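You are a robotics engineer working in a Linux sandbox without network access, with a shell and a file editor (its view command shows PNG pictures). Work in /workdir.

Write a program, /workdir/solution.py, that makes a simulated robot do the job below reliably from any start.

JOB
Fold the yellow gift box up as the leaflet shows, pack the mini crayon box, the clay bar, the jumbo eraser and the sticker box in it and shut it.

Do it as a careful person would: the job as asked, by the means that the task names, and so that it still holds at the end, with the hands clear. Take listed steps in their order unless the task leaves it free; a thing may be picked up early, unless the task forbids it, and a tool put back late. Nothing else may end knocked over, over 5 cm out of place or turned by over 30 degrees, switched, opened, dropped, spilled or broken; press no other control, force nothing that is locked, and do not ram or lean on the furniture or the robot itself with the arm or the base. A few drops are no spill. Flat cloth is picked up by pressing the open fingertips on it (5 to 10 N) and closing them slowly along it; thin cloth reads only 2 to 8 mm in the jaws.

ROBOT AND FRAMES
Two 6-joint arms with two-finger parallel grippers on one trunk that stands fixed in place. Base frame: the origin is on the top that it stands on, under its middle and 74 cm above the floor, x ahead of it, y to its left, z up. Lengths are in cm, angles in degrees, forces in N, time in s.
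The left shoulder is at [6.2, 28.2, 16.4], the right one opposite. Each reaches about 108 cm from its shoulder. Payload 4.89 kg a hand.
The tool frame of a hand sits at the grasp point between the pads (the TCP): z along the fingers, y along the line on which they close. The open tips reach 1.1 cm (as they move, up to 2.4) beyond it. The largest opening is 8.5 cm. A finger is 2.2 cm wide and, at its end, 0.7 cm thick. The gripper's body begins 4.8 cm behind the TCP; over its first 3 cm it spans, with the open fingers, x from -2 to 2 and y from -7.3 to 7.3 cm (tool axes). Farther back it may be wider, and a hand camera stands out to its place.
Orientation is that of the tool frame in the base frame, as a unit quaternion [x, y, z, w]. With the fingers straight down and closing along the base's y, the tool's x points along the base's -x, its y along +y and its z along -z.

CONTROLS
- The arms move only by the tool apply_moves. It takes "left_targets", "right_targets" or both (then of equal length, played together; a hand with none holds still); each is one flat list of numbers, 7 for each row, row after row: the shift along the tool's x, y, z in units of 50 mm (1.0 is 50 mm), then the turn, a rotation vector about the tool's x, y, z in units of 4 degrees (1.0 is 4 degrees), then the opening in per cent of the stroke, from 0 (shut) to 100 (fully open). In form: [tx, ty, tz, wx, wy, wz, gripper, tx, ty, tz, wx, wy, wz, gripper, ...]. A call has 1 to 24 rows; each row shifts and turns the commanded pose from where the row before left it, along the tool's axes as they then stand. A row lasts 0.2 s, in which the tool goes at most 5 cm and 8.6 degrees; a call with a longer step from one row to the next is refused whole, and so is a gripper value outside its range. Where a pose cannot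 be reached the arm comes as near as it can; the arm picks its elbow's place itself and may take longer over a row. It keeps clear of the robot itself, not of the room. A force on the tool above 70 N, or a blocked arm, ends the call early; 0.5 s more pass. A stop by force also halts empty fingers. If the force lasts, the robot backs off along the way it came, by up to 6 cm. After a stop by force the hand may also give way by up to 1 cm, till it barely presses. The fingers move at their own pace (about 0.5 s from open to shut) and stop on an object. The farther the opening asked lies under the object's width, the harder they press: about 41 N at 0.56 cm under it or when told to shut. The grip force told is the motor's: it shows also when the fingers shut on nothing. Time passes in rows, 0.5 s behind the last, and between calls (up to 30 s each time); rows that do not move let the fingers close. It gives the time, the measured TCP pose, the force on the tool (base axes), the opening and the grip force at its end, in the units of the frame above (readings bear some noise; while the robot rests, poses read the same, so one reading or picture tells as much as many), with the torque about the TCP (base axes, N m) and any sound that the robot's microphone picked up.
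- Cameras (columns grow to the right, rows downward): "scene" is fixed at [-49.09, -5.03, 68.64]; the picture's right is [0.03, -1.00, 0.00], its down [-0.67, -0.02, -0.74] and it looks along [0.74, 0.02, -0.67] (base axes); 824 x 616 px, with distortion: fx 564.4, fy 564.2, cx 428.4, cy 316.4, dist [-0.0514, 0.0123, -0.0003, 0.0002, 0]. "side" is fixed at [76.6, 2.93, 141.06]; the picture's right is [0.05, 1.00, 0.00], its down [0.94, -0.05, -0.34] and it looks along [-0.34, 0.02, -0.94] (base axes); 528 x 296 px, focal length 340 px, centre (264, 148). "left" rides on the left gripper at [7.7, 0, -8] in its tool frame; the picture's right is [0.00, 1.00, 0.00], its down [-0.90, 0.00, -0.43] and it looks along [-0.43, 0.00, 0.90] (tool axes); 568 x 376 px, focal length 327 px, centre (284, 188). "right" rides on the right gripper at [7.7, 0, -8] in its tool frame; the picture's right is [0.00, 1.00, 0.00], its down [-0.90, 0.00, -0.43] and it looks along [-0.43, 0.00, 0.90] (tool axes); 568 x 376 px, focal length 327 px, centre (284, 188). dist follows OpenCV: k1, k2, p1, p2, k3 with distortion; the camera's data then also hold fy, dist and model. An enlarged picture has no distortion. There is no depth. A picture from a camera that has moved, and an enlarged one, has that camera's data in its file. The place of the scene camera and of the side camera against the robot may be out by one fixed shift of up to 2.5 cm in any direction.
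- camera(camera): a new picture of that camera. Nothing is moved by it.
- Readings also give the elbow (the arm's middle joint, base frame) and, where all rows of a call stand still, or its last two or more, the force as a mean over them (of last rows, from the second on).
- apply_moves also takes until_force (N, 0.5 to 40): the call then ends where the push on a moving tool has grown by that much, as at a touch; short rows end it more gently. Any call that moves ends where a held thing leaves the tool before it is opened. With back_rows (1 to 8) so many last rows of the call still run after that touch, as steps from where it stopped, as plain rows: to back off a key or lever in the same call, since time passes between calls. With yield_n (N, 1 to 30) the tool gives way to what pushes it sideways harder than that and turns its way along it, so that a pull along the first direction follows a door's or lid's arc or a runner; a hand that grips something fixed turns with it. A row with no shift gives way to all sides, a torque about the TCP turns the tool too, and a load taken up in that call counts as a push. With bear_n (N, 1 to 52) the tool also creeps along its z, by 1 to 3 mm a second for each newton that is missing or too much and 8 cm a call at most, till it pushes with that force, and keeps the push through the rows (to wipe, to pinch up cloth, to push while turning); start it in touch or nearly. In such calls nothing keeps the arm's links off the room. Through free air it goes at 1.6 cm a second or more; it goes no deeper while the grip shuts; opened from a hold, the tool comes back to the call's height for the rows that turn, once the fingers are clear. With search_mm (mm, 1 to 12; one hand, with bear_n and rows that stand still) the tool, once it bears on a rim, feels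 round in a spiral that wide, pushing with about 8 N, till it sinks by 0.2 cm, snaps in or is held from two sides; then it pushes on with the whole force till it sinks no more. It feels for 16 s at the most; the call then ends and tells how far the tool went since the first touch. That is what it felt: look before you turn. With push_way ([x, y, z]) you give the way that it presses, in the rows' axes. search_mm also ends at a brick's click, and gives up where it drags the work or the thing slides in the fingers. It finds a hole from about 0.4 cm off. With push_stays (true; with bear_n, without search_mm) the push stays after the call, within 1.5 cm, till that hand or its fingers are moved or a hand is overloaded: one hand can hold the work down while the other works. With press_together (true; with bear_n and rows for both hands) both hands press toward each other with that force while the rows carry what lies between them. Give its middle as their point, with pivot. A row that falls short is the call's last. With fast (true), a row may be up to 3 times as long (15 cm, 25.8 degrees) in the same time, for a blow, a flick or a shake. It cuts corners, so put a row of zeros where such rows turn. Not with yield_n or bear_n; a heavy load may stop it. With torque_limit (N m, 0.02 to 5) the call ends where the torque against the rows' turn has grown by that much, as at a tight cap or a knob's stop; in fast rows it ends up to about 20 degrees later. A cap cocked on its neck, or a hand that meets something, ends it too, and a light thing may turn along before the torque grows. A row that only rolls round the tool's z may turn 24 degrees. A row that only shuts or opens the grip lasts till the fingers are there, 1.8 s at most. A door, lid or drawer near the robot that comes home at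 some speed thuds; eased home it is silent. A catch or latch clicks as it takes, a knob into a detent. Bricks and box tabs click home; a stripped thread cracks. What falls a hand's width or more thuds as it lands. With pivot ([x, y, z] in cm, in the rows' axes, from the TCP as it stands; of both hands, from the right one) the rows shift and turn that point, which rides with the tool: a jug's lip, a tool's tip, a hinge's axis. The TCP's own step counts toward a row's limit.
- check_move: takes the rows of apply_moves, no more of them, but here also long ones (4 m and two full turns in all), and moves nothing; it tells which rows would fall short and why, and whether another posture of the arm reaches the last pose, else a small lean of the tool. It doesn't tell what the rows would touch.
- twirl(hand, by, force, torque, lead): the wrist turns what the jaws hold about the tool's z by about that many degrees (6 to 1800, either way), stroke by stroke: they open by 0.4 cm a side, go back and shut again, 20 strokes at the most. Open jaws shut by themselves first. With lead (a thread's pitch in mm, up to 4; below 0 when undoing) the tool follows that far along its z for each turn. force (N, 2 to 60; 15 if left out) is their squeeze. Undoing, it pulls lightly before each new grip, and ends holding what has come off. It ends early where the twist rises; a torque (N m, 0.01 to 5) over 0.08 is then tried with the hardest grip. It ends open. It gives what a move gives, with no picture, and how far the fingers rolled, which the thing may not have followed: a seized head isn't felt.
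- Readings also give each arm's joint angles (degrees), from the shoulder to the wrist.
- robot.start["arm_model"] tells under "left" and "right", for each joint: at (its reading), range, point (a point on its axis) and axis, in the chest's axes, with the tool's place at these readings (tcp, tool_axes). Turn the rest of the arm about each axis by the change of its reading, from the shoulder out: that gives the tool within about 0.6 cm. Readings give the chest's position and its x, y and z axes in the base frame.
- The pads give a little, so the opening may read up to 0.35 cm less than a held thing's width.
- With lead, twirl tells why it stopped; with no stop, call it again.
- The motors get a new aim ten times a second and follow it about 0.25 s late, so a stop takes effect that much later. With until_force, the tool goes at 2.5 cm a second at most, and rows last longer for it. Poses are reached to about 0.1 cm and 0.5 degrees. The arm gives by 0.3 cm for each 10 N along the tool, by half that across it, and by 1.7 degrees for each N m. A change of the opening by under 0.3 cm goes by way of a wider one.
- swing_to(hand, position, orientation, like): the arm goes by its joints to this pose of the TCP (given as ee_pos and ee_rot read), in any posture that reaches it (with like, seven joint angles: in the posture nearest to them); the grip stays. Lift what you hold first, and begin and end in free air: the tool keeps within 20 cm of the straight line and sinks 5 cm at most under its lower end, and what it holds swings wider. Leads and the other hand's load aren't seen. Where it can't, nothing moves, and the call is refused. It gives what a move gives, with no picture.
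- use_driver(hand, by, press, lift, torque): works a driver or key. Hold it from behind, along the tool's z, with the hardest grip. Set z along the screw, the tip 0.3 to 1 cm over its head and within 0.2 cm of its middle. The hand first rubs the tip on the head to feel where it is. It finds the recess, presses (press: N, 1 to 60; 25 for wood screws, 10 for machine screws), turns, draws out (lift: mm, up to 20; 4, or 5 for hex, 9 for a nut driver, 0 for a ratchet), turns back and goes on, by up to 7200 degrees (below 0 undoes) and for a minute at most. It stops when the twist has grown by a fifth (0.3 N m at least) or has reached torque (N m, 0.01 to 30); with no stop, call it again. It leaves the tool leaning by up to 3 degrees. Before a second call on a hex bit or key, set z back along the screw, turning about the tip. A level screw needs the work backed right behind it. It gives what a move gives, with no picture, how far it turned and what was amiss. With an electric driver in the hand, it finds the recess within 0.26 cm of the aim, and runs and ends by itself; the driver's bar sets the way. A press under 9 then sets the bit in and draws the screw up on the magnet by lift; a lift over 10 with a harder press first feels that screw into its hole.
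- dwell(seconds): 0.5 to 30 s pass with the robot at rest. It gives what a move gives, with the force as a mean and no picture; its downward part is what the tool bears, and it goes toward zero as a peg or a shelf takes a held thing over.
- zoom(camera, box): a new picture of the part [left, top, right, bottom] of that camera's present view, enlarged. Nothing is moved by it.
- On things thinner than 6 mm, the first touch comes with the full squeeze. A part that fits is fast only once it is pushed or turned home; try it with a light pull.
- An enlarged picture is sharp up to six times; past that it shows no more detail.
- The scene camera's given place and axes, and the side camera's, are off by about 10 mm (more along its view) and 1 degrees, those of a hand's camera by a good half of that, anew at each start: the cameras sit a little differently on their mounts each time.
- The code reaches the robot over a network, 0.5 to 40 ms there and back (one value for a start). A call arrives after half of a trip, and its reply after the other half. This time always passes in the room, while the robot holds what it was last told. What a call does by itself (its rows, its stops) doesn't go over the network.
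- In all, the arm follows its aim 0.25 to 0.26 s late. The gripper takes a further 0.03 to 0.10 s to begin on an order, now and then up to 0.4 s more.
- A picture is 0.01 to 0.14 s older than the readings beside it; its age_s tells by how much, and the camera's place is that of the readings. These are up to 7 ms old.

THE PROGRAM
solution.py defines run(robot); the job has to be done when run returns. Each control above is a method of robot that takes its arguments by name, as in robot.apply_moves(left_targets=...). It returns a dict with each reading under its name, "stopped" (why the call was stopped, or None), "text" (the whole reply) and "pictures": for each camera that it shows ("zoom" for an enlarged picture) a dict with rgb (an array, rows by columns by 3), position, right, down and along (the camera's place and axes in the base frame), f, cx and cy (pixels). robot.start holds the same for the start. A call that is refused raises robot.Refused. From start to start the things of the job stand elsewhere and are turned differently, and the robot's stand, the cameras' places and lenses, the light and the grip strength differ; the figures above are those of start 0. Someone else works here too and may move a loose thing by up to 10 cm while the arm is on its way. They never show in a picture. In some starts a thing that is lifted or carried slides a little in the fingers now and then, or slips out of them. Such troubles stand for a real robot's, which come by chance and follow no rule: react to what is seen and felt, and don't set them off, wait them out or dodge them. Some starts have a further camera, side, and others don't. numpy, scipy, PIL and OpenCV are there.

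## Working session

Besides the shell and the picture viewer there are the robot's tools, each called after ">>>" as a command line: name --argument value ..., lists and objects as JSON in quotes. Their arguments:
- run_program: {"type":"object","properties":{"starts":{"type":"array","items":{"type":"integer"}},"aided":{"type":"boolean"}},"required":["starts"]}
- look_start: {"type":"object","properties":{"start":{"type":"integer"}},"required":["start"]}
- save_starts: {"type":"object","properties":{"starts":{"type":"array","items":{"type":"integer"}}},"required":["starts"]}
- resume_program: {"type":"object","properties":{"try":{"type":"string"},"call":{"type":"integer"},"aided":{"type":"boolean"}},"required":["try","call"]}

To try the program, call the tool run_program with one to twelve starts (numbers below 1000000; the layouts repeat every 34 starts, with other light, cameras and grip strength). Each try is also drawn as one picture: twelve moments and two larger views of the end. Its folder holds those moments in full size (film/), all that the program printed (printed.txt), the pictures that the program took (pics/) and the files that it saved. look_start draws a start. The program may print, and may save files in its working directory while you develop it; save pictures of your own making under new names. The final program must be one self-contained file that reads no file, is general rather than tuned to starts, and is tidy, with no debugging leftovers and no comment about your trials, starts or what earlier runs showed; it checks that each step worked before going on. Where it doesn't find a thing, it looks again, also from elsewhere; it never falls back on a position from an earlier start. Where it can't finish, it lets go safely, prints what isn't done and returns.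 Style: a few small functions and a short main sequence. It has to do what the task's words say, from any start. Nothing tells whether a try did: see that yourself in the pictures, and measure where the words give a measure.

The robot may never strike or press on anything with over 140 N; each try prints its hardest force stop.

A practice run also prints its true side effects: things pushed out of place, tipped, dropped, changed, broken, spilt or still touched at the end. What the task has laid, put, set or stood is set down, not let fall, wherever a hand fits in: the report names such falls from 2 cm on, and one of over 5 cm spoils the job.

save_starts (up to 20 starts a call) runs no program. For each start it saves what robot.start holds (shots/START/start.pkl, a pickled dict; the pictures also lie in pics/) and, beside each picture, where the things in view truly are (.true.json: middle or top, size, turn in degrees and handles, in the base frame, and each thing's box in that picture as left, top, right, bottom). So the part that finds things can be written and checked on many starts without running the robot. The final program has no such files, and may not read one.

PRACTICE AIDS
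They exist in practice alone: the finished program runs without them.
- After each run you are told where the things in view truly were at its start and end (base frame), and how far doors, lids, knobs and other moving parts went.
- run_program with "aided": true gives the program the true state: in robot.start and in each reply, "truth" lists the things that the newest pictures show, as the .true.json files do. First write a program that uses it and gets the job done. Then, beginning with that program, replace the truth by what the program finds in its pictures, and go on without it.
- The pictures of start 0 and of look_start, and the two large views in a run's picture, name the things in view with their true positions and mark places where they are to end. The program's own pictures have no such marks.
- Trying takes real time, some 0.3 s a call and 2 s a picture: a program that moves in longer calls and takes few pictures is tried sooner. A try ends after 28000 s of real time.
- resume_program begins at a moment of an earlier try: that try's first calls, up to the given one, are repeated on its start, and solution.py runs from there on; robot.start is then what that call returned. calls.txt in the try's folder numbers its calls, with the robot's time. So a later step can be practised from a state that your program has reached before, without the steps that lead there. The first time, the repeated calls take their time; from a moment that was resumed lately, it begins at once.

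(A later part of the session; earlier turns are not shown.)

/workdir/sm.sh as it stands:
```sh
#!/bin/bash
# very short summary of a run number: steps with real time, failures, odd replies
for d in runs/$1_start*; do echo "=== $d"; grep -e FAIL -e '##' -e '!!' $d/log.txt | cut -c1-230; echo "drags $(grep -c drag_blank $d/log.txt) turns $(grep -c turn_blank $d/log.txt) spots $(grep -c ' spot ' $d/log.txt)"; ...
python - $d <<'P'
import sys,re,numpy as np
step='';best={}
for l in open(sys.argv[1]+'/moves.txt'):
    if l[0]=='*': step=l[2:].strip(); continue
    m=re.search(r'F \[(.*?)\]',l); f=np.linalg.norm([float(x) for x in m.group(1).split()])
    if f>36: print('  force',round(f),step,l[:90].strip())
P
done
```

>>> run_program --starts '[133,135,109,104,108,114,115,127]' --aided true

```text
start 133: the program ran to its end; ended at 770 s after 425 calls; force stops 0; side effects: none; picture: runs/063_start133/film.png
truly, at the start (base frame, cm): yellow gift box middle [2.9, 22.7, 0.2], turned 156.0 degrees; mini crayon box middle [34.1, -4.2, 1.3], turned -81.0 degrees; yellow gift box inside top [2.8, 22.5, 0.3], turned 156.0 degrees; clay bar middle [35.5, -13.1, 1.3], turned -81.0 degrees; jumbo eraser middle [26.5, -5.4, 1.2], turned -81.0 degrees; sticker box middle [27.9, -14.3, 1.3], turned -81.0 degrees
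truly, at the end (base frame, cm): yellow gift box middle [16.4, 13.3, 0.2], turned 59.0 degrees; mini crayon box middle [14.9, 17.1, 1.2], turned 60.0 degrees; yellow gift box inside top [16.3, 13.4, 0.3], turned 59.0 degrees; clay bar middle [12.2, 11.9, 1.2], turned 59.0 degrees; jumbo eraser middle [20.7, 14.5, 1.1], turned 59.0 degrees; sticker box middle [17.3, 9.6, 1.2], turned 59.0 degrees; blue goods tray middle [30.6, -8.2, 0.6], turned -81.0 degrees; yellow gift box right side middle [20.9, 20.8, 2.6], turned to 90.0 degrees (shut 90.0, open 0.0); yellow gift box right lid wing middle [20.3, 20.5, 3.2], turned to 91.7 degrees (shut 90.0, open 0.0); yellow gift box wall top middle [22.3, 9.8, 5.0], turned to 90.9 degrees (shut 90.0, open 0.0); yellow gift box front wall middle [22.6, 9.6, 2.6], turned to 89.4 degrees (shut 90.0, open 0.0); yellow gift box lid flap middle [21.6, 10.2, 3.0], turned to 87.1 degrees (shut 90.0, open 0.0); yellow gift box inner wall middle [22.0, 10.0, 2.6], turned to 88.3 degrees (shut 90.0, open 0.0); yellow gift box lid middle [15.8, 13.7, 5.0], turned to 92.5 degrees (shut 90.0, open 0.0); yellow gift box right back ear middle [13.6, 21.9, 2.5], turned to 89.4 degrees (shut 90.0, open 0.0); yellow gift box left front ear middle [19.4, 4.9, 2.5], turned to 89.6 degrees (shut 90.0, open 0.0)
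truly, parts that move: yellow gift box left back ear turns from 90 (shut) to 0 (open) degrees: 0 at the start, -27.4 to 155.3 on the way, 89.4 at the end; yellow gift box left lid wing turns from 90 (shut) to 0 (open) degrees: 0 at the start, 0 to 154.7 on the way, 90.3 at the end; yellow gift box left side turns from 90 (shut) to 0 (open) degrees: 0 at the start, 0 to 146 on the way, 90.4 at the end; yellow gift box left front ear turns from 90 (shut) to 0 (open) degrees: -0 at the start, -27.4 to 142.1 on the way, 89.6 at the end; yellow gift box back wall turns from 90 (shut) to 0 (open) degrees: -0 at the start, -1.9 to 87.3 on the way, 87.3 at the end; yellow gift box front wall turns from 90 (shut) to 0 (open) degrees: -0 at the start, -0 to 90.7 on the way, 89.4 at the end; yellow gift box wall top turns from 90 (shut) to 0 (open) degrees: -0 at the start, -0.4 to 97.9 on the way, 90.9 at the end; yellow gift box lid turns from 90 (shut) to 0 (open) degrees: 0 at the start, -0.5 to 92.5 on the way, 92.5 at the end
The box is folded, packed and shut.

start 135: the program ran to its end; ended at 424 s after 245 calls; force stops 0; side effects: kit tray was pushed out of place; picture: runs/063_start135/film.png
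truly, at the start (base frame, cm): yellow gift box middle [6.9, 19.4, 0.2], turned 129.0 degrees; mini crayon box middle [26.7, 0.4, 1.3], turned -68.0 degrees; yellow gift box inside top [6.8, 19.3, 0.3], turned 129.0 degrees; clay bar middle [30.1, -7.9, 1.3], turned -68.0 degrees; jumbo eraser middle [19.5, -2.5, 1.2], turned -68.0 degrees; sticker box middle [23.0, -10.8, 1.3], turned -68.0 degrees
truly, at the end (base frame, cm): yellow gift box middle [29.8, 6.3, 0.2], turned 116.0 degrees; mini crayon box middle [35.8, -19.8, 1.3], turned -68.0 degrees; yellow gift box inside top [29.6, 6.2, 0.3], turned 116.0 degrees; clay bar middle [39.2, -28.2, 1.3], turned -68.0 degrees; jumbo eraser middle [28.7, -22.7, 1.2], turned -68.0 degrees; sticker box middle [32.1, -31.1, 1.3], turned -68.0 degrees; blue goods tray middle [34.2, -25.4, 0.6], turned -68.0 degrees; yellow gift box right front ear middle [33.6, 14.8, 2.8], turned to 83.9 degrees (shut 90.0, open 0.0); yellow gift box left side middle [33.6, -1.6, 2.6], turned to 85.9 degrees (shut 90.0, open 0.0); yellow gift box wall top middle [38.8, 10.7, 4.3], turned to 54.8 degrees (shut 90.0, open 0.0); yellow gift box inner wall middle [36.9, 9.8, 5.9], turned to 39.2 degrees (shut 90.0, open 0.0); yellow gift box left back ear middle [25.3, -6.2, 2.5], turned to -11.2 degrees (shut 90.0, open 0.0); yellow gift box front wall middle [37.6, 10.1, 2.1], turned to 52.1 degrees (shut 90.0, open 0.0); yellow gift box left front ear middle [38.8, 4.1, 2.8], turned to 84.2 degrees (shut 90.0, open 0.0); yellow gift box right side middle [25.9, 14.3, 2.6], turned to 85.5 degrees (shut 90.0, open 0.0); yellow gift box left lid wing middle [17.1, -10.9, 0.2], turned to 0.2 degrees (shut 90.0, open 0.0)
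truly, parts that move: yellow gift box left side turns from 90 (shut) to 0 (open) degrees: 0 at the start, 0 to 145.9 on the way, 85.9 at the end; yellow gift box left front ear turns from 90 (shut) to 0 (open) degrees: -0 at the start, -27.1 to 140.6 on the way, 84.2 at the end; yellow gift box left back ear turns from 90 (shut) to 0 (open) degrees: 0 at the start, -27.1 to 0.3 on the way, -11.2 at the end; yellow gift box left lid wing turns from 90 (shut) to 0 (open) degrees: 0 at the start, 0 to 0.2 on the way, 0.2 at the end; yellow gift box front wall turns from 90 (shut) to 0 (open) degrees: -0 at the start, -0 to 90.7 on the way, 52.1 at the end; yellow gift box wall top turns from 90 (shut) to 0 (open) degrees: -0 at the start, -0 to 98.3 on the way, 54.8 at the end; yellow gift box inner wall turns from 90 (shut) to 0 (open) degrees: 0 at the start, -3.1 to 90.7 on the way, 39.2 at the end; yellow gift box back wall turns from 90 (shut) to 0 (open) degrees: -0 at the start, -0 to 0.7 on the way, 0.1 at the end
Trouble: the inner wall does not lie against the front wall.
Trouble: the left hand was stopped (stopped in row 3 (left hand): the held thing left the tool; the commanded pose is now the measured one).
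Trouble: the left hand was stopped (stopped in row 2 (left hand): the held thing left the tool; the commanded pose is now the measured one).
Trouble: the left hand was stopped (stopped in row 2 (left hand): the held thing left the tool; the commanded pose is now the measured one).
Not done: lock the inner wall, fold in the back ears, crease the back wall, fold the right flap of the lid, fold the left flap of the lid, fold the tuck, tip the box back, pack the mini crayon box, pack the clay bar, pack the jumbo eraser, pack the sticker box, shut the lid, push the box aside, slide the tray back.

start 109: the program ran to its end; ended at 795 s after 436 calls; force stops 0; side effects: none; picture: runs/063_start109/film.png
truly, at the start (base frame, cm): yellow gift box middle [4.9, 23.0, 0.2], turned 141.0 degrees; mini crayon box middle [25.6, -12.6, 1.3], turned 90.0 degrees; yellow gift box inside top [4.8, 22.9, 0.3], turned 141.0 degrees; clay bar middle [25.6, -3.6, 1.3], turned 90.0 degrees; jumbo eraser middle [33.3, -12.5, 1.2], turned 90.0 degrees; sticker box middle [33.3, -3.5, 1.3], turned 90.0 degrees; blue goods tray middle [29.3, -8.0, 0.6], turned 90.0 degrees
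truly, at the end (base frame, cm): yellow gift box middle [14.4, 14.8, 0.2], turned 60.0 degrees; mini crayon box middle [13.1, 18.6, 1.2], turned -121.0 degrees; yellow gift box inside top [14.2, 14.9, 0.3], turned 60.0 degrees; clay bar middle [9.7, 13.7, 1.2], turned -120.0 degrees; jumbo eraser middle [18.6, 16.0, 1.1], turned -120.0 degrees; sticker box middle [15.1, 11.1, 1.2], turned -120.0 degrees; blue goods tray middle [29.4, -7.9, 0.6], turned 90.0 degrees; yellow gift box right side middle [18.8, 22.3, 2.6], turned to 89.5 degrees (shut 90.0, open 0.0); yellow gift box right lid wing middle [18.2, 22.0, 3.2], turned to 92.0 degrees (shut 90.0, open 0.0); yellow gift box wall top middle [20.3, 11.3, 5.0], turned to 89.6 degrees (shut 90.0, open 0.0); yellow gift box front wall middle [20.6, 11.1, 2.6], turned to 89.4 degrees (shut 90.0, open 0.0); yellow gift box lid flap middle [19.6, 11.7, 3.0], turned to 87.0 degrees (shut 90.0, open 0.0); yellow gift box inner wall middle [20.0, 11.5, 2.6], turned to 89.5 degrees (shut 90.0, open 0.0); yellow gift box lid middle [13.8, 15.1, 5.0], turned to 92.5 degrees (shut 90.0, open 0.0); yellow gift box right back ear middle [11.5, 23.4, 2.6], turned to 89.4 degrees (shut 90.0, open 0.0); yellow gift box left front ear middle [17.4, 6.4, 2.5], turned to 89.6 degrees (shut 90.0, open 0.0)
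truly, parts that move: yellow gift box left side turns from 90 (shut) to 0 (open) degrees: 0 at the start, 0 to 144.1 on the way, 90.1 at the end; yellow gift box left back ear turns from 90 (shut) to 0 (open) degrees: 0 at the start, -22.2 to 155.9 on the way, 89.4 at the end; yellow gift box left front ear turns from 90 (shut) to 0 (open) degrees: -0 at the start, -22.3 to 141.5 on the way, 89.6 at the end; yellow gift box left lid wing turns from 90 (shut) to 0 (open) degrees: 0 at the start, 0 to 155.8 on the way, 91.1 at the end; yellow gift box front wall turns from 90 (shut) to 0 (open) degrees: -0 at the start, -0 to 90.6 on the way, 89.4 at the end; yellow gift box back wall turns from 90 (shut) to 0 (open) degrees: -0 at the start, -0.8 to 87.3 on the way, 87.3 at the end; yellow gift box wall top turns from 90 (shut) to 0 (open) degrees: -0 at the start, -0 to 97.8 on the way, 89.6 at the end; yellow gift box lid turns from 90 (shut) to 0 (open) degrees: 0 at the start, -0.2 to 92.5 on the way, 92.5 at the end
The box is folded, packed and shut.

start 104: the program ran to its end; ended at 12 s after 22 calls; force stops 0; side effects: none; picture: runs/063_start104/film.png
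truly, at the start (base frame, cm): yellow gift box middle [15.7, 20.4, 0.2], turned 168.0 degrees; mini crayon box middle [39.6, -6.3, 1.3], turned 81.0 degrees; yellow gift box inside top [15.7, 20.2, 0.3], turned 168.0 degrees; clay bar middle [41.0, 2.6, 1.3], turned 81.0 degrees; jumbo eraser middle [47.2, -7.5, 1.2], turned 81.0 degrees; sticker box middle [48.6, 1.4, 1.3], turned 81.0 degrees; blue goods tray middle [44.0, -2.4, 0.6], turned 81.0 degrees; yellow gift box left lid wing middle [21.7, -0.1, 0.2], turned to 0.0 degrees (shut 90.0, open 0.0); yellow gift box left back ear middle [24.6, 8.9, 0.2], turned to 0.0 degrees (shut 90.0, open 0.0)
truly, at the end (base frame, cm): yellow gift box middle [15.7, 20.4, 0.2], turned 168.0 degrees; mini crayon box middle [39.6, -6.3, 1.3], turned 81.0 degrees; yellow gift box inside top [15.7, 20.2, 0.3], turned 168.0 degrees; clay bar middle [41.0, 2.6, 1.3], turned 81.0 degrees; jumbo eraser middle [47.2, -7.5, 1.2], turned 81.0 degrees; sticker box middle [48.6, 1.4, 1.3], turned 81.0 degrees; yellow gift box left front ear middle [28.5, 27.7, 0.2], turned to -0.0 degrees (shut 90.0, open 0.0); yellow gift box left side middle [26.6, 18.2, 0.2], turned to 0.0 degrees (shut 90.0, open 0.0); yellow gift box inner wall middle [18.7, 35.1, 0.2], turned to 0.0 degrees (shut 90.0, open 0.0); yellow gift box wall top middle [18.2, 32.5, 0.2], turned to -0.0 degrees (shut 90.0, open 0.0); yellow gift box front wall middle [17.6, 29.8, 0.2], turned to -0.0 degrees (shut 90.0, open 0.0); blue goods tray middle [44.0, -2.4, 0.6], turned 81.0 degrees; yellow gift box left back ear middle [24.6, 8.9, 0.2], turned to 0.0 degrees (shut 90.0, open 0.0); yellow gift box left lid wing middle [21.7, -0.1, 0.2], turned to 0.0 degrees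 (shut 90.0, open 0.0); yellow gift box back wall middle [13.8, 11.0, 0.2], turned to -0.0 degrees (shut 90.0, open 0.0); yellow gift box right front ear middle [6.8, 32.2, 0.2], turned to -0.0 degrees (shut 90.0, open 0.0)
truly, parts that move: yellow gift box left lid wing turns from 90 (shut) to 0 (open) degrees: 0 at the start, 0 to 0 on the way, 0 at the end; yellow gift box left back ear turns from 90 (shut) to 0 (open) degrees: 0 at the start, 0 to 0 on the way, 0 at the end; yellow gift box left side turns from 90 (shut) to 0 (open) degrees: 0 at the start, 0 to 0 on the way, 0 at the end; yellow gift box left front ear turns from 90 (shut) to 0 (open) degrees: -0 at the start, -0 to -0 on the way, -0 at the end; yellow gift box inner wall turns from 90 (shut) to 0 (open) degrees: 0 at the start, 0 to 0 on the way, 0 at the end; yellow gift box wall top turns from 90 (shut) to 0 (open) degrees: -0 at the start, -0 to -0 on the way, -0 at the end; yellow gift box front wall turns from 90 (shut) to 0 (open) degrees: -0 at the start, -0 to -0 on the way, -0 at the end; yellow gift box back wall turns from 90 (shut) to 0 (open) degrees: -0 at the start, -0 to -0 on the way, -0 at the end
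Trouble: the right arm cannot reach its pose.
Trouble: the right arm cannot reach its pose.
Trouble: the right arm cannot reach its pose.
Trouble: the right arm cannot reach its pose.
Not done: find the tray, slide the tray aside, lay out the flat box, raise the right side wall, raise the left side wall, fold in the front ears, raise the front wall, lock the inner wall, fold in the back ears, crease the back wall, fold the right flap of the lid, fold the left flap of the lid, fold the tuck, tip the box back, pack the mini crayon box, pack the clay bar, pack the jumbo eraser, pack the sticker box, shut the lid, push the box aside, slide the tray back.

start 108: the program ran to its end; ended at 797 s after 458 calls; force stops 0; side effects: kit tray was pushed out of place; picture: runs/063_start108/film.png
truly, at the start (base frame, cm): yellow gift box middle [7.2, 17.1, 0.2], turned 149.0 degrees; mini crayon box middle [28.3, -3.9, 1.3], turned 134.0 degrees; yellow gift box inside top [7.1, 16.9, 0.3], turned 149.0 degrees; clay bar middle [22.0, 2.6, 1.3], turned 134.0 degrees; jumbo eraser middle [33.8, 1.4, 1.2], turned 134.0 degrees; sticker box middle [27.6, 7.9, 1.3], turned 134.0 degrees; blue goods tray middle [27.8, 1.9, 0.6], turned 134.0 degrees; yellow gift box left front ear middle [21.7, 19.8, 0.2], turned to -0.0 degrees (shut 90.0, open 0.0); yellow gift box left side middle [16.7, 11.4, 0.2], turned to 0.0 degrees (shut 90.0, open 0.0)
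truly, at the end (base frame, cm): yellow gift box middle [41.7, -1.8, 0.2], turned 65.0 degrees; mini crayon box middle [39.9, 1.8, 1.2], turned -116.0 degrees; yellow gift box inside top [41.5, -1.7, 0.3], turned 65.0 degrees; clay bar middle [37.3, -3.5, 1.2], turned -116.0 degrees; jumbo eraser middle [45.8, -0.2, 1.1], turned -116.0 degrees; sticker box middle [43.1, -5.6, 1.2], turned -116.0 degrees; yellow gift box left lid wing middle [37.9, -9.0, 5.2], turned to 91.9 degrees (shut 90.0, open 0.0); yellow gift box left side middle [38.0, -9.6, 2.6], turned to 90.0 degrees (shut 90.0, open 0.0); yellow gift box left front ear middle [45.5, -9.9, 2.6], turned to 89.6 degrees (shut 90.0, open 0.0); yellow gift box lid flap middle [47.0, -4.3, 6.8], turned to 89.4 degrees (shut 90.0, open 0.0); yellow gift box lid middle [40.7, -1.3, 6.8], turned to 77.8 degrees (shut 90.0, open 0.0); yellow gift box wall top middle [47.9, -4.7, 4.9], turned to 91.4 degrees (shut 90.0, open 0.0); blue goods tray middle [33.3, -24.6, 0.6], turned 133.0 degrees; yellow gift box left back ear middle [33.0, -4.3, 2.5], turned to 89.3 degrees (shut 90.0, open 0.0); yellow gift box inner wall middle [47.6, -4.6, 2.6], turned to 87.7 degrees (shut 90.0, open 0.0); yellow gift box front wall middle [48.2, -4.9, 2.6], turned to 89.4 degrees (shut 90.0, open 0.0)
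truly, parts that move: yellow gift box left front ear turns from 90 (shut) to 0 (open) degrees: -0 at the start, -20.7 to 144.3 on the way, 89.6 at the end; yellow gift box left side turns from 90 (shut) to 0 (open) degrees: 0 at the start, 0 to 143.5 on the way, 90 at the end; yellow gift box left back ear turns from 90 (shut) to 0 (open) degrees: 0 at the start, -20.7 to 153 on the way, 89.3 at the end; yellow gift box front wall turns from 90 (shut) to 0 (open) degrees: -0 at the start, -0.1 to 90.6 on the way, 89.4 at the end; yellow gift box left lid wing turns from 90 (shut) to 0 (open) degrees: 0 at the start, 0 to 157.1 on the way, 91.9 at the end; yellow gift box wall top turns from 90 (shut) to 0 (open) degrees: -0 at the start, -0.1 to 97.4 on the way, 91.4 at the end; yellow gift box back wall turns from 90 (shut) to 0 (open) degrees: -0 at the start, -2 to 85.7 on the way, 85.7 at the end; yellow gift box inner wall turns from 90 (shut) to 0 (open) degrees: 0 at the start, -3 to 111.3 on the way, 87.7 at the end
Trouble: the left hand was stopped (stopped in row 3 (left hand): the held thing left the tool; the commanded pose is now the measured one).
Trouble: the left hand was stopped (stopped in row 3 (left hand): the held thing left the tool; the commanded pose is now the measured one).
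Trouble: the left hand was stopped (stopped in row 3 (left hand): the held thing left the tool; the commanded pose is now the measured one).
Trouble: the left hand was stopped (stopped in row 6 (left hand): the held thing left the tool; the commanded pose is now the measured one).
Not done: shut the lid, push the box aside, slide the tray back.

start 114: the program ran to its end; ended at 778 s after 443 calls; force stops 0; side effects: none; picture: runs/063_start114/film.png
truly, at the start (base frame, cm): yellow gift box middle [22.7, 19.2, 0.2], turned 127.0 degrees; mini crayon box middle [46.3, -16.7, 1.3], turned -128.0 degrees; yellow gift box inside top [22.6, 19.1, 0.3], turned 127.0 degrees; clay bar middle [40.7, -23.8, 1.3], turned -128.0 degrees; jumbo eraser middle [40.2, -12.0, 1.2], turned -128.0 degrees; sticker box middle [34.7, -19.0, 1.3], turned -128.0 degrees; blue goods tray middle [40.6, -18.0, 0.6], turned -128.0 degrees; yellow gift box left front ear middle [37.2, 16.2, 0.2], turned to -0.0 degrees (shut 90.0, open 0.0); yellow gift box inner wall middle [34.8, 28.2, 0.2], turned to -0.0 degrees (shut 90.0, open 0.0); yellow gift box wall top middle [32.6, 26.6, 0.2], turned to -0.0 degrees (shut 90.0, open 0.0); yellow gift box front wall middle [30.4, 24.9, 0.2], turned to -0.0 degrees (shut 90.0, open 0.0); yellow gift box left side middle [29.4, 10.3, 0.2], turned to 0.0 degrees (shut 90.0, open 0.0)
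truly, at the end (base frame, cm): yellow gift box middle [24.2, 9.0, 0.2], turned 59.0 degrees; mini crayon box middle [23.2, 13.0, 1.2], turned -121.0 degrees; yellow gift box inside top [24.1, 9.1, 0.3], turned 59.0 degrees; clay bar middle [19.3, 8.3, 1.2], turned -120.0 degrees; jumbo eraser middle [28.4, 10.7, 1.1], turned -120.0 degrees; sticker box middle [25.6, 5.3, 1.2], turned -121.0 degrees; blue goods tray middle [40.5, -17.3, 0.6], turned -128.0 degrees; yellow gift box right side middle [28.6, 16.5, 2.6], turned to 89.3 degrees (shut 90.0, open 0.0); yellow gift box right lid wing middle [28.0, 16.3, 3.1], turned to 92.0 degrees (shut 90.0, open 0.0); yellow gift box right front ear middle [33.1, 10.5, 2.6], turned to 89.6 degrees (shut 90.0, open 0.0); yellow gift box left front ear middle [27.2, 0.6, 2.5], turned to 89.6 degrees (shut 90.0, open 0.0); yellow gift box right back ear middle [21.4, 17.7, 2.6], turned to 89.4 degrees (shut 90.0, open 0.0); yellow gift box wall top middle [30.1, 5.6, 5.0], turned to 82.6 degrees (shut 90.0, open 0.0); yellow gift box front wall middle [30.4, 5.4, 2.6], turned to 89.4 degrees (shut 90.0, open 0.0); yellow gift box inner wall middle [29.8, 5.8, 2.7], turned to 96.4 degrees (shut 90.0, open 0.0); yellow gift box lid flap middle [29.4, 6.0, 2.9], turned to 86.6 degrees (shut 90.0, open 0.0)
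truly, parts that move: yellow gift box left front ear turns from 90 (shut) to 0 (open) degrees: -0 at the start, -24.9 to 138.1 on the way, 89.6 at the end; yellow gift box inner wall turns from 90 (shut) to 0 (open) degrees: -0 at the start, -0 to 124.7 on the way, 96.4 at the end; yellow gift box wall top turns from 90 (shut) to 0 (open) degrees: -0 at the start, -0 to 83.1 on the way, 82.6 at the end; yellow gift box front wall turns from 90 (shut) to 0 (open) degrees: -0 at the start, -0 to 91.4 on the way, 89.4 at the end; yellow gift box left side turns from 90 (shut) to 0 (open) degrees: 0 at the start, 0 to 145.1 on the way, 90.3 at the end; yellow gift box left back ear turns from 90 (shut) to 0 (open) degrees: 0 at the start, -24.8 to 151.4 on the way, 89.4 at the end; yellow gift box left lid wing turns from 90 (shut) to 0 (open) degrees: 0 at the start, 0 to 152.9 on the way, 89.4 at the end; yellow gift box back wall turns from 90 (shut) to 0 (open) degrees: -0 at the start, -1.3 to 87.4 on the way, 87.4 at the end
Trouble: the inner wall jams on an ear.
Trouble: the inner wall jams on an ear.
The box is folded, packed and shut.

start 115: the program ran to its end; ended at 762 s after 439 calls; force stops 1, the hardest at 70 N; side effects: none; picture: runs/063_start115/film.png
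truly, at the start (base frame, cm): yellow gift box middle [18.0, 19.1, 0.2], turned 96.0 degrees; mini crayon box middle [43.6, -17.1, 1.3], turned 180.0 degrees; yellow gift box inside top [17.8, 19.1, 0.3], turned 96.0 degrees; clay bar middle [34.6, -17.1, 1.3], turned 180.0 degrees; jumbo eraser middle [43.6, -9.4, 1.2], turned 180.0 degrees; sticker box middle [34.6, -9.4, 1.3], turned 180.0 degrees; yellow gift box inner wall middle [32.9, 20.8, 0.2], turned to -0.0 degrees (shut 90.0, open 0.0); yellow gift box wall top middle [30.3, 20.5, 0.2], turned to -0.0 degrees (shut 90.0, open 0.0); yellow gift box right front ear middle [26.5, 31.2, 0.2], turned to -0.0 degrees (shut 90.0, open 0.0); yellow gift box front wall middle [27.5, 20.2, 0.2], turned to -0.0 degrees (shut 90.0, open 0.0); yellow gift box left front ear middle [28.9, 9.2, 0.2], turned to -0.0 degrees (shut 90.0, open 0.0); yellow gift box right side middle [16.8, 30.1, 0.2], turned to 0.0 degrees (shut 90.0, open 0.0); blue goods tray middle [39.1, -13.4, 0.6], turned 180.0 degrees
truly, at the end (base frame, cm): yellow gift box middle [23.9, 9.1, 0.2], turned 59.0 degrees; mini crayon box middle [22.4, 12.9, 1.2], turned -121.0 degrees; yellow gift box inside top [23.8, 9.2, 0.3], turned 59.0 degrees; clay bar middle [19.3, 7.9, 1.2], turned -121.0 degrees; jumbo eraser middle [27.9, 10.4, 1.1], turned -121.0 degrees; sticker box middle [24.8, 5.1, 1.2], turned -121.0 degrees; blue goods tray middle [39.0, -13.4, 0.6], turned 180.0 degrees; yellow gift box right side middle [28.3, 16.6, 2.6], turned to 89.6 degrees (shut 90.0, open 0.0); yellow gift box left front ear middle [26.9, 0.7, 2.6], turned to 89.6 degrees (shut 90.0, open 0.0); yellow gift box right back ear middle [21.1, 17.7, 2.6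], turned to 89.4 degrees (shut 90.0, open 0.0); yellow gift box wall top middle [29.8, 5.6, 4.9], turned to 93.3 degrees (shut 90.0, open 0.0); yellow gift box front wall middle [30.1, 5.5, 2.6], turned to 89.4 degrees (shut 90.0, open 0.0); yellow gift box inner wall middle [29.5, 5.8, 2.6], turned to 85.8 degrees (shut 90.0, open 0.0); yellow gift box lid flap middle [29.1, 6.0, 3.0], turned to 86.9 degrees (shut 90.0, open 0.0); yellow gift box lid middle [23.3, 9.5, 4.9], turned to 92.7 degrees (shut 90.0, open 0.0); yellow gift box left side middle [19.5, 1.7, 2.6], turned to 89.8 degrees (shut 90.0, open 0.0)
truly, parts that move: yellow gift box inner wall turns from 90 (shut) to 0 (open) degrees: -0 at the start, -3.2 to 109.6 on the way, 85.8 at the end; yellow gift box wall top turns from 90 (shut) to 0 (open) degrees: -0 at the start, -0 to 97.4 on the way, 93.3 at the end; yellow gift box right front ear turns from 90 (shut) to 0 (open) degrees: -0 at the start, -24.8 to 141.2 on the way, 89.6 at the end; yellow gift box front wall turns from 90 (shut) to 0 (open) degrees: -0 at the start, -0.1 to 90.7 on the way, 89.4 at the end; yellow gift box left front ear turns from 90 (shut) to 0 (open) degrees: -0 at the start, -23.9 to 141.3 on the way, 89.6 at the end; yellow gift box right side turns from 90 (shut) to 0 (open) degrees: 0 at the start, 0 to 145 on the way, 89.6 at the end; yellow gift box left side turns from 90 (shut) to 0 (open) degrees: 0 at the start, 0 to 144.7 on the way, 89.8 at the end; yellow gift box left back ear turns from 90 (shut) to 0 (open) degrees: 0 at the start, -23.9 to 156.9 on the way, 89.4 at the end
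Trouble: the left hand was stopped (stopped in row 5 (left hand): the force on the tool passed its limit at 70 N (the readings are from after the stop); the commanded pose is now the measured one).
The box is folded, packed and shut.

start 127: the program ran to its end; ended at 760 s after 434 calls; force stops 1, the hardest at 70 N; side effects: none; picture: runs/063_start127/film.png
truly, at the start (base frame, cm): yellow gift box middle [15.9, 13.1, 0.2], turned 156.0 degrees; mini crayon box middle [30.5, -12.2, 1.3], turned 63.0 degrees; yellow gift box inside top [15.8, 12.9, 0.3], turned 156.0 degrees; clay bar middle [34.6, -4.1, 1.3], turned 63.0 degrees; jumbo eraser middle [37.4, -15.7, 1.2], turned 63.0 degrees; sticker box middle [41.5, -7.6, 1.3], turned 63.0 degrees; yellow gift box left front ear middle [30.0, 17.4, 0.2], turned to -0.0 degrees (shut 90.0, open 0.0); yellow gift box left side middle [26.0, 8.5, 0.2], turned to 0.0 degrees (shut 90.0, open 0.0); yellow gift box inner wall middle [22.0, 26.8, 0.2], turned to 0.0 degrees (shut 90.0, open 0.0); blue goods tray middle [35.9, -9.8, 0.6], turned 63.0 degrees; yellow gift box wall top middle [20.9, 24.3, 0.2], turned to -0.0 degrees (shut 90.0, open 0.0)
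truly, at the end (base frame, cm): yellow gift box middle [20.3, 11.2, 0.2], turned 59.0 degrees; mini crayon box middle [19.6, 15.0, 1.2], turned 58.0 degrees; yellow gift box inside top [20.1, 11.3, 0.3], turned 59.0 degrees; clay bar middle [16.0, 10.0, 1.2], turned 59.0 degrees; jumbo eraser middle [24.6, 12.3, 1.1], turned 58.0 degrees; sticker box middle [21.4, 7.2, 1.2], turned 59.0 degrees; blue goods tray middle [36.5, -10.1, 0.6], turned 63.0 degrees; yellow gift box right side middle [24.8, 18.6, 2.6], turned to 89.3 degrees (shut 90.0, open 0.0); yellow gift box right lid wing middle [24.1, 18.4, 3.0], turned to 92.1 degrees (shut 90.0, open 0.0); yellow gift box right front ear middle [29.1, 12.6, 2.6], turned to 89.6 degrees (shut 90.0, open 0.0); yellow gift box wall top middle [26.1, 7.7, 5.0], turned to 90.1 degrees (shut 90.0, open 0.0); yellow gift box right back ear middle [17.5, 19.9, 2.6], turned to 89.4 degrees (shut 90.0, open 0.0); yellow gift box left front ear middle [23.2, 2.8, 2.6], turned to 89.6 degrees (shut 90.0, open 0.0); yellow gift box lid flap middle [25.4, 8.1, 2.8], turned to 86.3 degrees (shut 90.0, open 0.0); yellow gift box front wall middle [26.4, 7.5, 2.6], turned to 89.4 degrees (shut 90.0, open 0.0); yellow gift box inner wall middle [25.8, 7.9, 2.6], turned to 89.1 degrees (shut 90.0, open 0.0)
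truly, parts that move: yellow gift box left front ear turns from 90 (shut) to 0 (open) degrees: -0 at the start, -27.2 to 139.7 on the way, 89.6 at the end; yellow gift box left side turns from 90 (shut) to 0 (open) degrees: 0 at the start, 0 to 145.9 on the way, 90.1 at the end; yellow gift box inner wall turns from 90 (shut) to 0 (open) degrees: 0 at the start, -2.5 to 110.7 on the way, 89.1 at the end; yellow gift box wall top turns from 90 (shut) to 0 (open) degrees: -0 at the start, -0 to 98.1 on the way, 90.1 at the end; yellow gift box left back ear turns from 90 (shut) to 0 (open) degrees: 0 at the start, -27.2 to 154.6 on the way, 89.4 at the end; yellow gift box left lid wing turns from 90 (shut) to 0 (open) degrees: 0 at the start, 0 to 155.4 on the way, 90.9 at the end; yellow gift box back wall turns from 90 (shut) to 0 (open) degrees: -0 at the start, -1.1 to 87.4 on the way, 87.4 at the end; yellow gift box lid turns from 90 (shut) to 0 (open) degrees: 0 at the start, -0.2 to 93.3 on the way, 93.3 at the end
Trouble: the left hand was stopped (stopped in row 3 (left hand): the force on the tool passed its limit at 70 N (the readings are from after the stop); the commanded pose is now the measured one).
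The box is folded, packed and shut.
```

```bash
cd /workdir; ./sm.sh 063
```

```text
=== runs/063_start104
  !! 2 t3 ['right hand out of reach, approached as far as the arm can: row 9 (row 9: joint 6 at its end (1 is at the shoulder); short by 0.9 cm and 4.0 degrees)']
FAIL ['survey:448', 'look:306', 'travel:169', 'follow:139', 'need:26'] Trouble('the right arm cannot reach its pose')
## fail [15.7, 20.4, 0.2] 78.0 0 
  !! 7 t5 ['right hand out of reach, approached as far as the arm can: row 1 (row 1: joint 6 at its end (1 is at the shoulder); short by 1.5 cm and 6.0 degrees)']
FAIL ['survey:448', 'look:306', 'travel:169', 'follow:139', 'need:26'] Trouble('the right arm cannot reach its pose')
## fail [15.7, 20.4, 0.2] 78.0 0 
  !! 12 t7 ['right hand out of reach, approached as far as the arm can: row 1 (row 1: joint 6 at its end (1 is at the shoulder); short by 1.3 cm and 6.0 degrees)']
FAIL ['survey:448', 'look:306', 'travel:169', 'follow:139', 'need:26'] Trouble('the right arm cannot reach its pose')
## fail [15.7, 20.4, 0.2] 78.0 0 
  !! 17 t8 ['right hand out of reach, approached as far as the arm can: row 1 (row 1: joint 6 at its end (1 is at the shoulder); short by 1.4 cm and 6.0 degrees)']
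FAIL ['survey:448', 'look:306', 'travel:169', 'follow:139', 'need:26'] Trouble('the right arm cannot reach its pose')
## fail [15.7, 20.4, 0.2] 78.0 0 
  !! 22 t12 ['right hand out of reach, approached as far as the arm can: row 1 (row 1: joint 6 at its end (1 is at the shoulder); short by 1.1 cm and 1.0 degrees)']
drags 0 turns 0 spots 0
=== runs/063_start108
  !! 191 t339 ['heard: click, click']
  !! 390 t700 ['stopped in row 3 (left hand): the held thing left the tool; the commanded pose is now the measured one']
FAIL ['shut:857', 'swing_lid:851', 'follow:141', 'need:26'] Trouble('the left hand was stopped (stopped in row 3 (left hand): the held thing left the tool; the commanded pose is now the measured one)')
## fail [42.3, -1.9, 0.2] -26.0 0 F=89 I=88 Lfe=90 Lw=92 Ls=90 Lid=78 Tk=89 Rfe=90 Rw=93 Rs=89 T=91
  !! 409 t728 ['stopped in row 3 (left hand): the held thing left the tool; the commanded pose is now the measured one']
FAIL ['shut:857', 'swing_lid:851', 'follow:141', 'need:26'] Trouble('the left hand was stopped (stopped in row 3 (left hand): the held thing left the tool; the commanded pose is now the measured one)')
## fail [42.2, -1.8, 0.2] -26.0 0 F=89 I=88 Lfe=90 Lw=92 Ls=90 Lid=78 Tk=89 Rfe=90 Rw=93 T=91
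  !! 428 t756 ['stopped in row 3 (left hand): the held thing left the tool; the commanded pose is now the measured one']
FAIL ['shut:857', 'swing_lid:851', 'follow:141', 'need:26'] Trouble('the left hand was stopped (stopped in row 3 (left hand): the held thing left the tool; the commanded pose is now the measured one)')
## fail [42.1, -1.7, 0.2] -27.0 0 F=89 I=88 Lfe=90 Lw=92 Ls=90 Lid=78 Tk=89 Rfe=90 Rw=93 T=91
  !! 447 t785 ['stopped in row 6 (left hand): the held thing left the tool; the commanded pose is now the measured one']
FAIL ['shut:857', 'swing_lid:851', 'follow:141', 'need:26'] Trouble('the left hand was stopped (stopped in row 6 (left hand): the held thing left the tool; the commanded pose is now the measured one)')
## fail [41.7, -1.8, 0.2] -25.0 0 F=89 I=88 Lfe=90 Lw=92 Ls=90 Lid=78 Tk=89 Rfe=90 Rw=93 T=91
drags 3 turns 1 spots 8
=== runs/063_start109
  !! 202 t358 ['heard: click, click']
drags 4 turns 1 spots 8
 find 409 shut box [ 42.07  -1.54 -23.89] err [-0.01 -0.05] 0.1 B=87 Lbe=89 Lw=91 Ls=90 Lid=92 Tk=87 Rbe=89 Rw=92 Rs=90 T=90 
 sees [-0.15]  B=87 Lbe=89 Lw=91 Ls=90 Lid=92 Tk=87 Rbe=89 Rw=92 Rs=90 T=90
=== runs/063_start114
FAIL ['lock_inner_wall:674', 'roll_inner_wall:660', 'need:26'] Trouble('the inner wall jams on an ear')
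## fail [29.3, 6.7, 0.1] 28.0 0 F=90 I=100 Lbe=-10 Lfe=91 Ls=82 Rbe=-12 Rfe=91 Rs=82 T=19
FAIL ['lock_inner_wall:674', 'roll_inner_wall:660', 'need:26'] Trouble('the inner wall jams on an ear')
## fail [29.4, 6.8, 0.1] 28.0 0 F=89 I=106 Lbe=-10 Lfe=90 Ls=83 Rbe=-12 Rfe=90 Rs=83 T=21
  !! 208 t360 ['heard: click, click']
drags 2 turns 0 spots 8
 find 417 shut box [ 42.39  -1.88 -25.04] err [-0.02  0.01] -0.0 B=87 Lbe=89 Lw=89 Ls=90 Lid=93 Tk=87 Rbe=90 Rw=92 Rs=89 T=83 
 sees [-0.14]  B=87 Lbe=89 Lw=89 Ls=90 Lid=93 Tk=87 Rbe=90 Rw=92 Rs=89 T=83
=== runs/063_start115
  !! 191 t334 ['heard: click, click']
  !! 294 t538 ['stopped in row 5 (left hand): the force on the tool passed its limit at 70 N (the readings are from after the stop); the commanded pose is now the measured one']
FAIL ['fold_tuck:763', 'raise_flap:572', 'meets_edge:562', 'follow:141', 'need:26'] Trouble('the left hand was stopped (stopped in row 5 (left hand): the force on the tool passed its limit at 70 N (the readings are from after the 
## fail [40.9, -0.8, 4.7] -25.0 39 B=39 Lbe=90 Lw=90 Ls=90 Rbe=90 Rw=92 Rs=90 T=93
drags 3 turns 1 spots 8
 find 413 shut box [ 42.14  -1.88 -25.58] err [-0.15 -0.05] -0.6 B=87 Lbe=89 Lw=89 Ls=90 Lid=93 Tk=87 Rbe=89 Rw=90 Rs=90 T=93 
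 sees [-0.15]  B=87 Lbe=89 Lw=89 Ls=90 Lid=93 Tk=87 Rbe=89 Rw=90 Rs=90 T=93
=== runs/063_start127
  !! 180 t320 ['heard: click, click']
  !! 289 t535 ['stopped in row 3 (left hand): the force on the tool passed its limit at 70 N (the readings are from after the stop); the commanded pose is now the measured one']
FAIL ['fold_tuck:763', 'raise_flap:576', 'prise:566', 'follow:141', 'need:26'] Trouble('the left hand was stopped (stopped in row 3 (left hand): the force on the tool passed its limit at 70 N (the readings are from after the stop)
## fail [41.0, -1.1, 4.7] -25.0 39 B=39 Lbe=89 Lw=92 Ls=90 Tk=32 Rbe=90 Rw=94 Rs=89 T=90
drags 2 turns 1 spots 8
 find 408 shut box [ 42.33  -2.18 -25.  ] err [-0.03 -0.1 ] -0.0 B=87 Lbe=89 Lw=91 Ls=90 Lid=93 Tk=86 Rbe=89 Rw=92 Rs=89 T=90 
 sees [-0.15]  B=87 Lbe=89 Lw=91 Ls=90 Lid=93 Tk=86 Rbe=89 Rw=92 Rs=89 T=90
=== runs/063_start133
  !! 191 t343 ['heard: click, click']
drags 3 turns 1 spots 8
 find 398 shut box [ 42.06  -1.94 -25.44] err [-0.02 -0.06] -0.4 B=87 Lbe=89 Lw=90 Ls=90 Lid=92 Tk=87 Rbe=89 Rw=92 Rs=90 T=91 
 sees [-0.14]  B=87 Lbe=89 Lw=90 Ls=90 Lid=92 Tk=87 Rbe=89 Rw=92 Rs=90 T=91
=== runs/063_start135
FAIL ['lock_inner_wall:674', 'roll_inner_wall:668', 'need:26'] Trouble('the inner wall does not lie against the front wall')
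## fail [30.2, 6.4, 0.1] 25.0 0 F=90 I=91 Lbe=-11 Lfe=90 Ls=89 Rbe=-10 Rfe=90 Rs=89 T=76
  !! 194 t341 ['stopped in row 3 (left hand): the held thing left the tool; the commanded pose is now the measured one']
FAIL ['lock_inner_wall:674', 'roll_inner_wall:667', 'follow:141', 'need:26'] Trouble('the left hand was stopped (stopped in row 3 (left hand): the held thing left the tool; the commanded pose is now the measured one)')
## fail [30.0, 6.4, 0.1] 26.0 0 F=89 I=60 Lbe=-11 Lfe=90 Ls=88 Rbe=-10 Rfe=90 Rs=88 T=71
  !! 214 t375 ['stopped in row 2 (left hand): the held thing left the tool; the commanded pose is now the measured one']
FAIL ['lock_inner_wall:674', 'roll_inner_wall:667', 'follow:141', 'need:26'] Trouble('the left hand was stopped (stopped in row 2 (left hand): the held thing left the tool; the commanded pose is now the measured one)')
## fail [29.9, 6.4, 0.1] 26.0 0 F=91 I=51 Lbe=-11 Lfe=92 Ls=88 Rbe=-10 Rfe=92 Rs=88 T=70
  !! 234 t409 ['stopped in row 2 (left hand): the held thing left the tool; the commanded pose is now the measured one']
FAIL ['lock_inner_wall:674', 'roll_inner_wall:667', 'follow:141', 'need:26'] Trouble('the left hand was stopped (stopped in row 2 (left hand): the held thing left the tool; the commanded pose is now the measured one)')
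## fail [29.7, 6.3, 0.1] 26.0 0 F=91 I=55 Lbe=-11 Lfe=92 Ls=88 Rbe=-10 Rfe=92 Rs=88 T=72
drags 3 turns 0 spots 0
```

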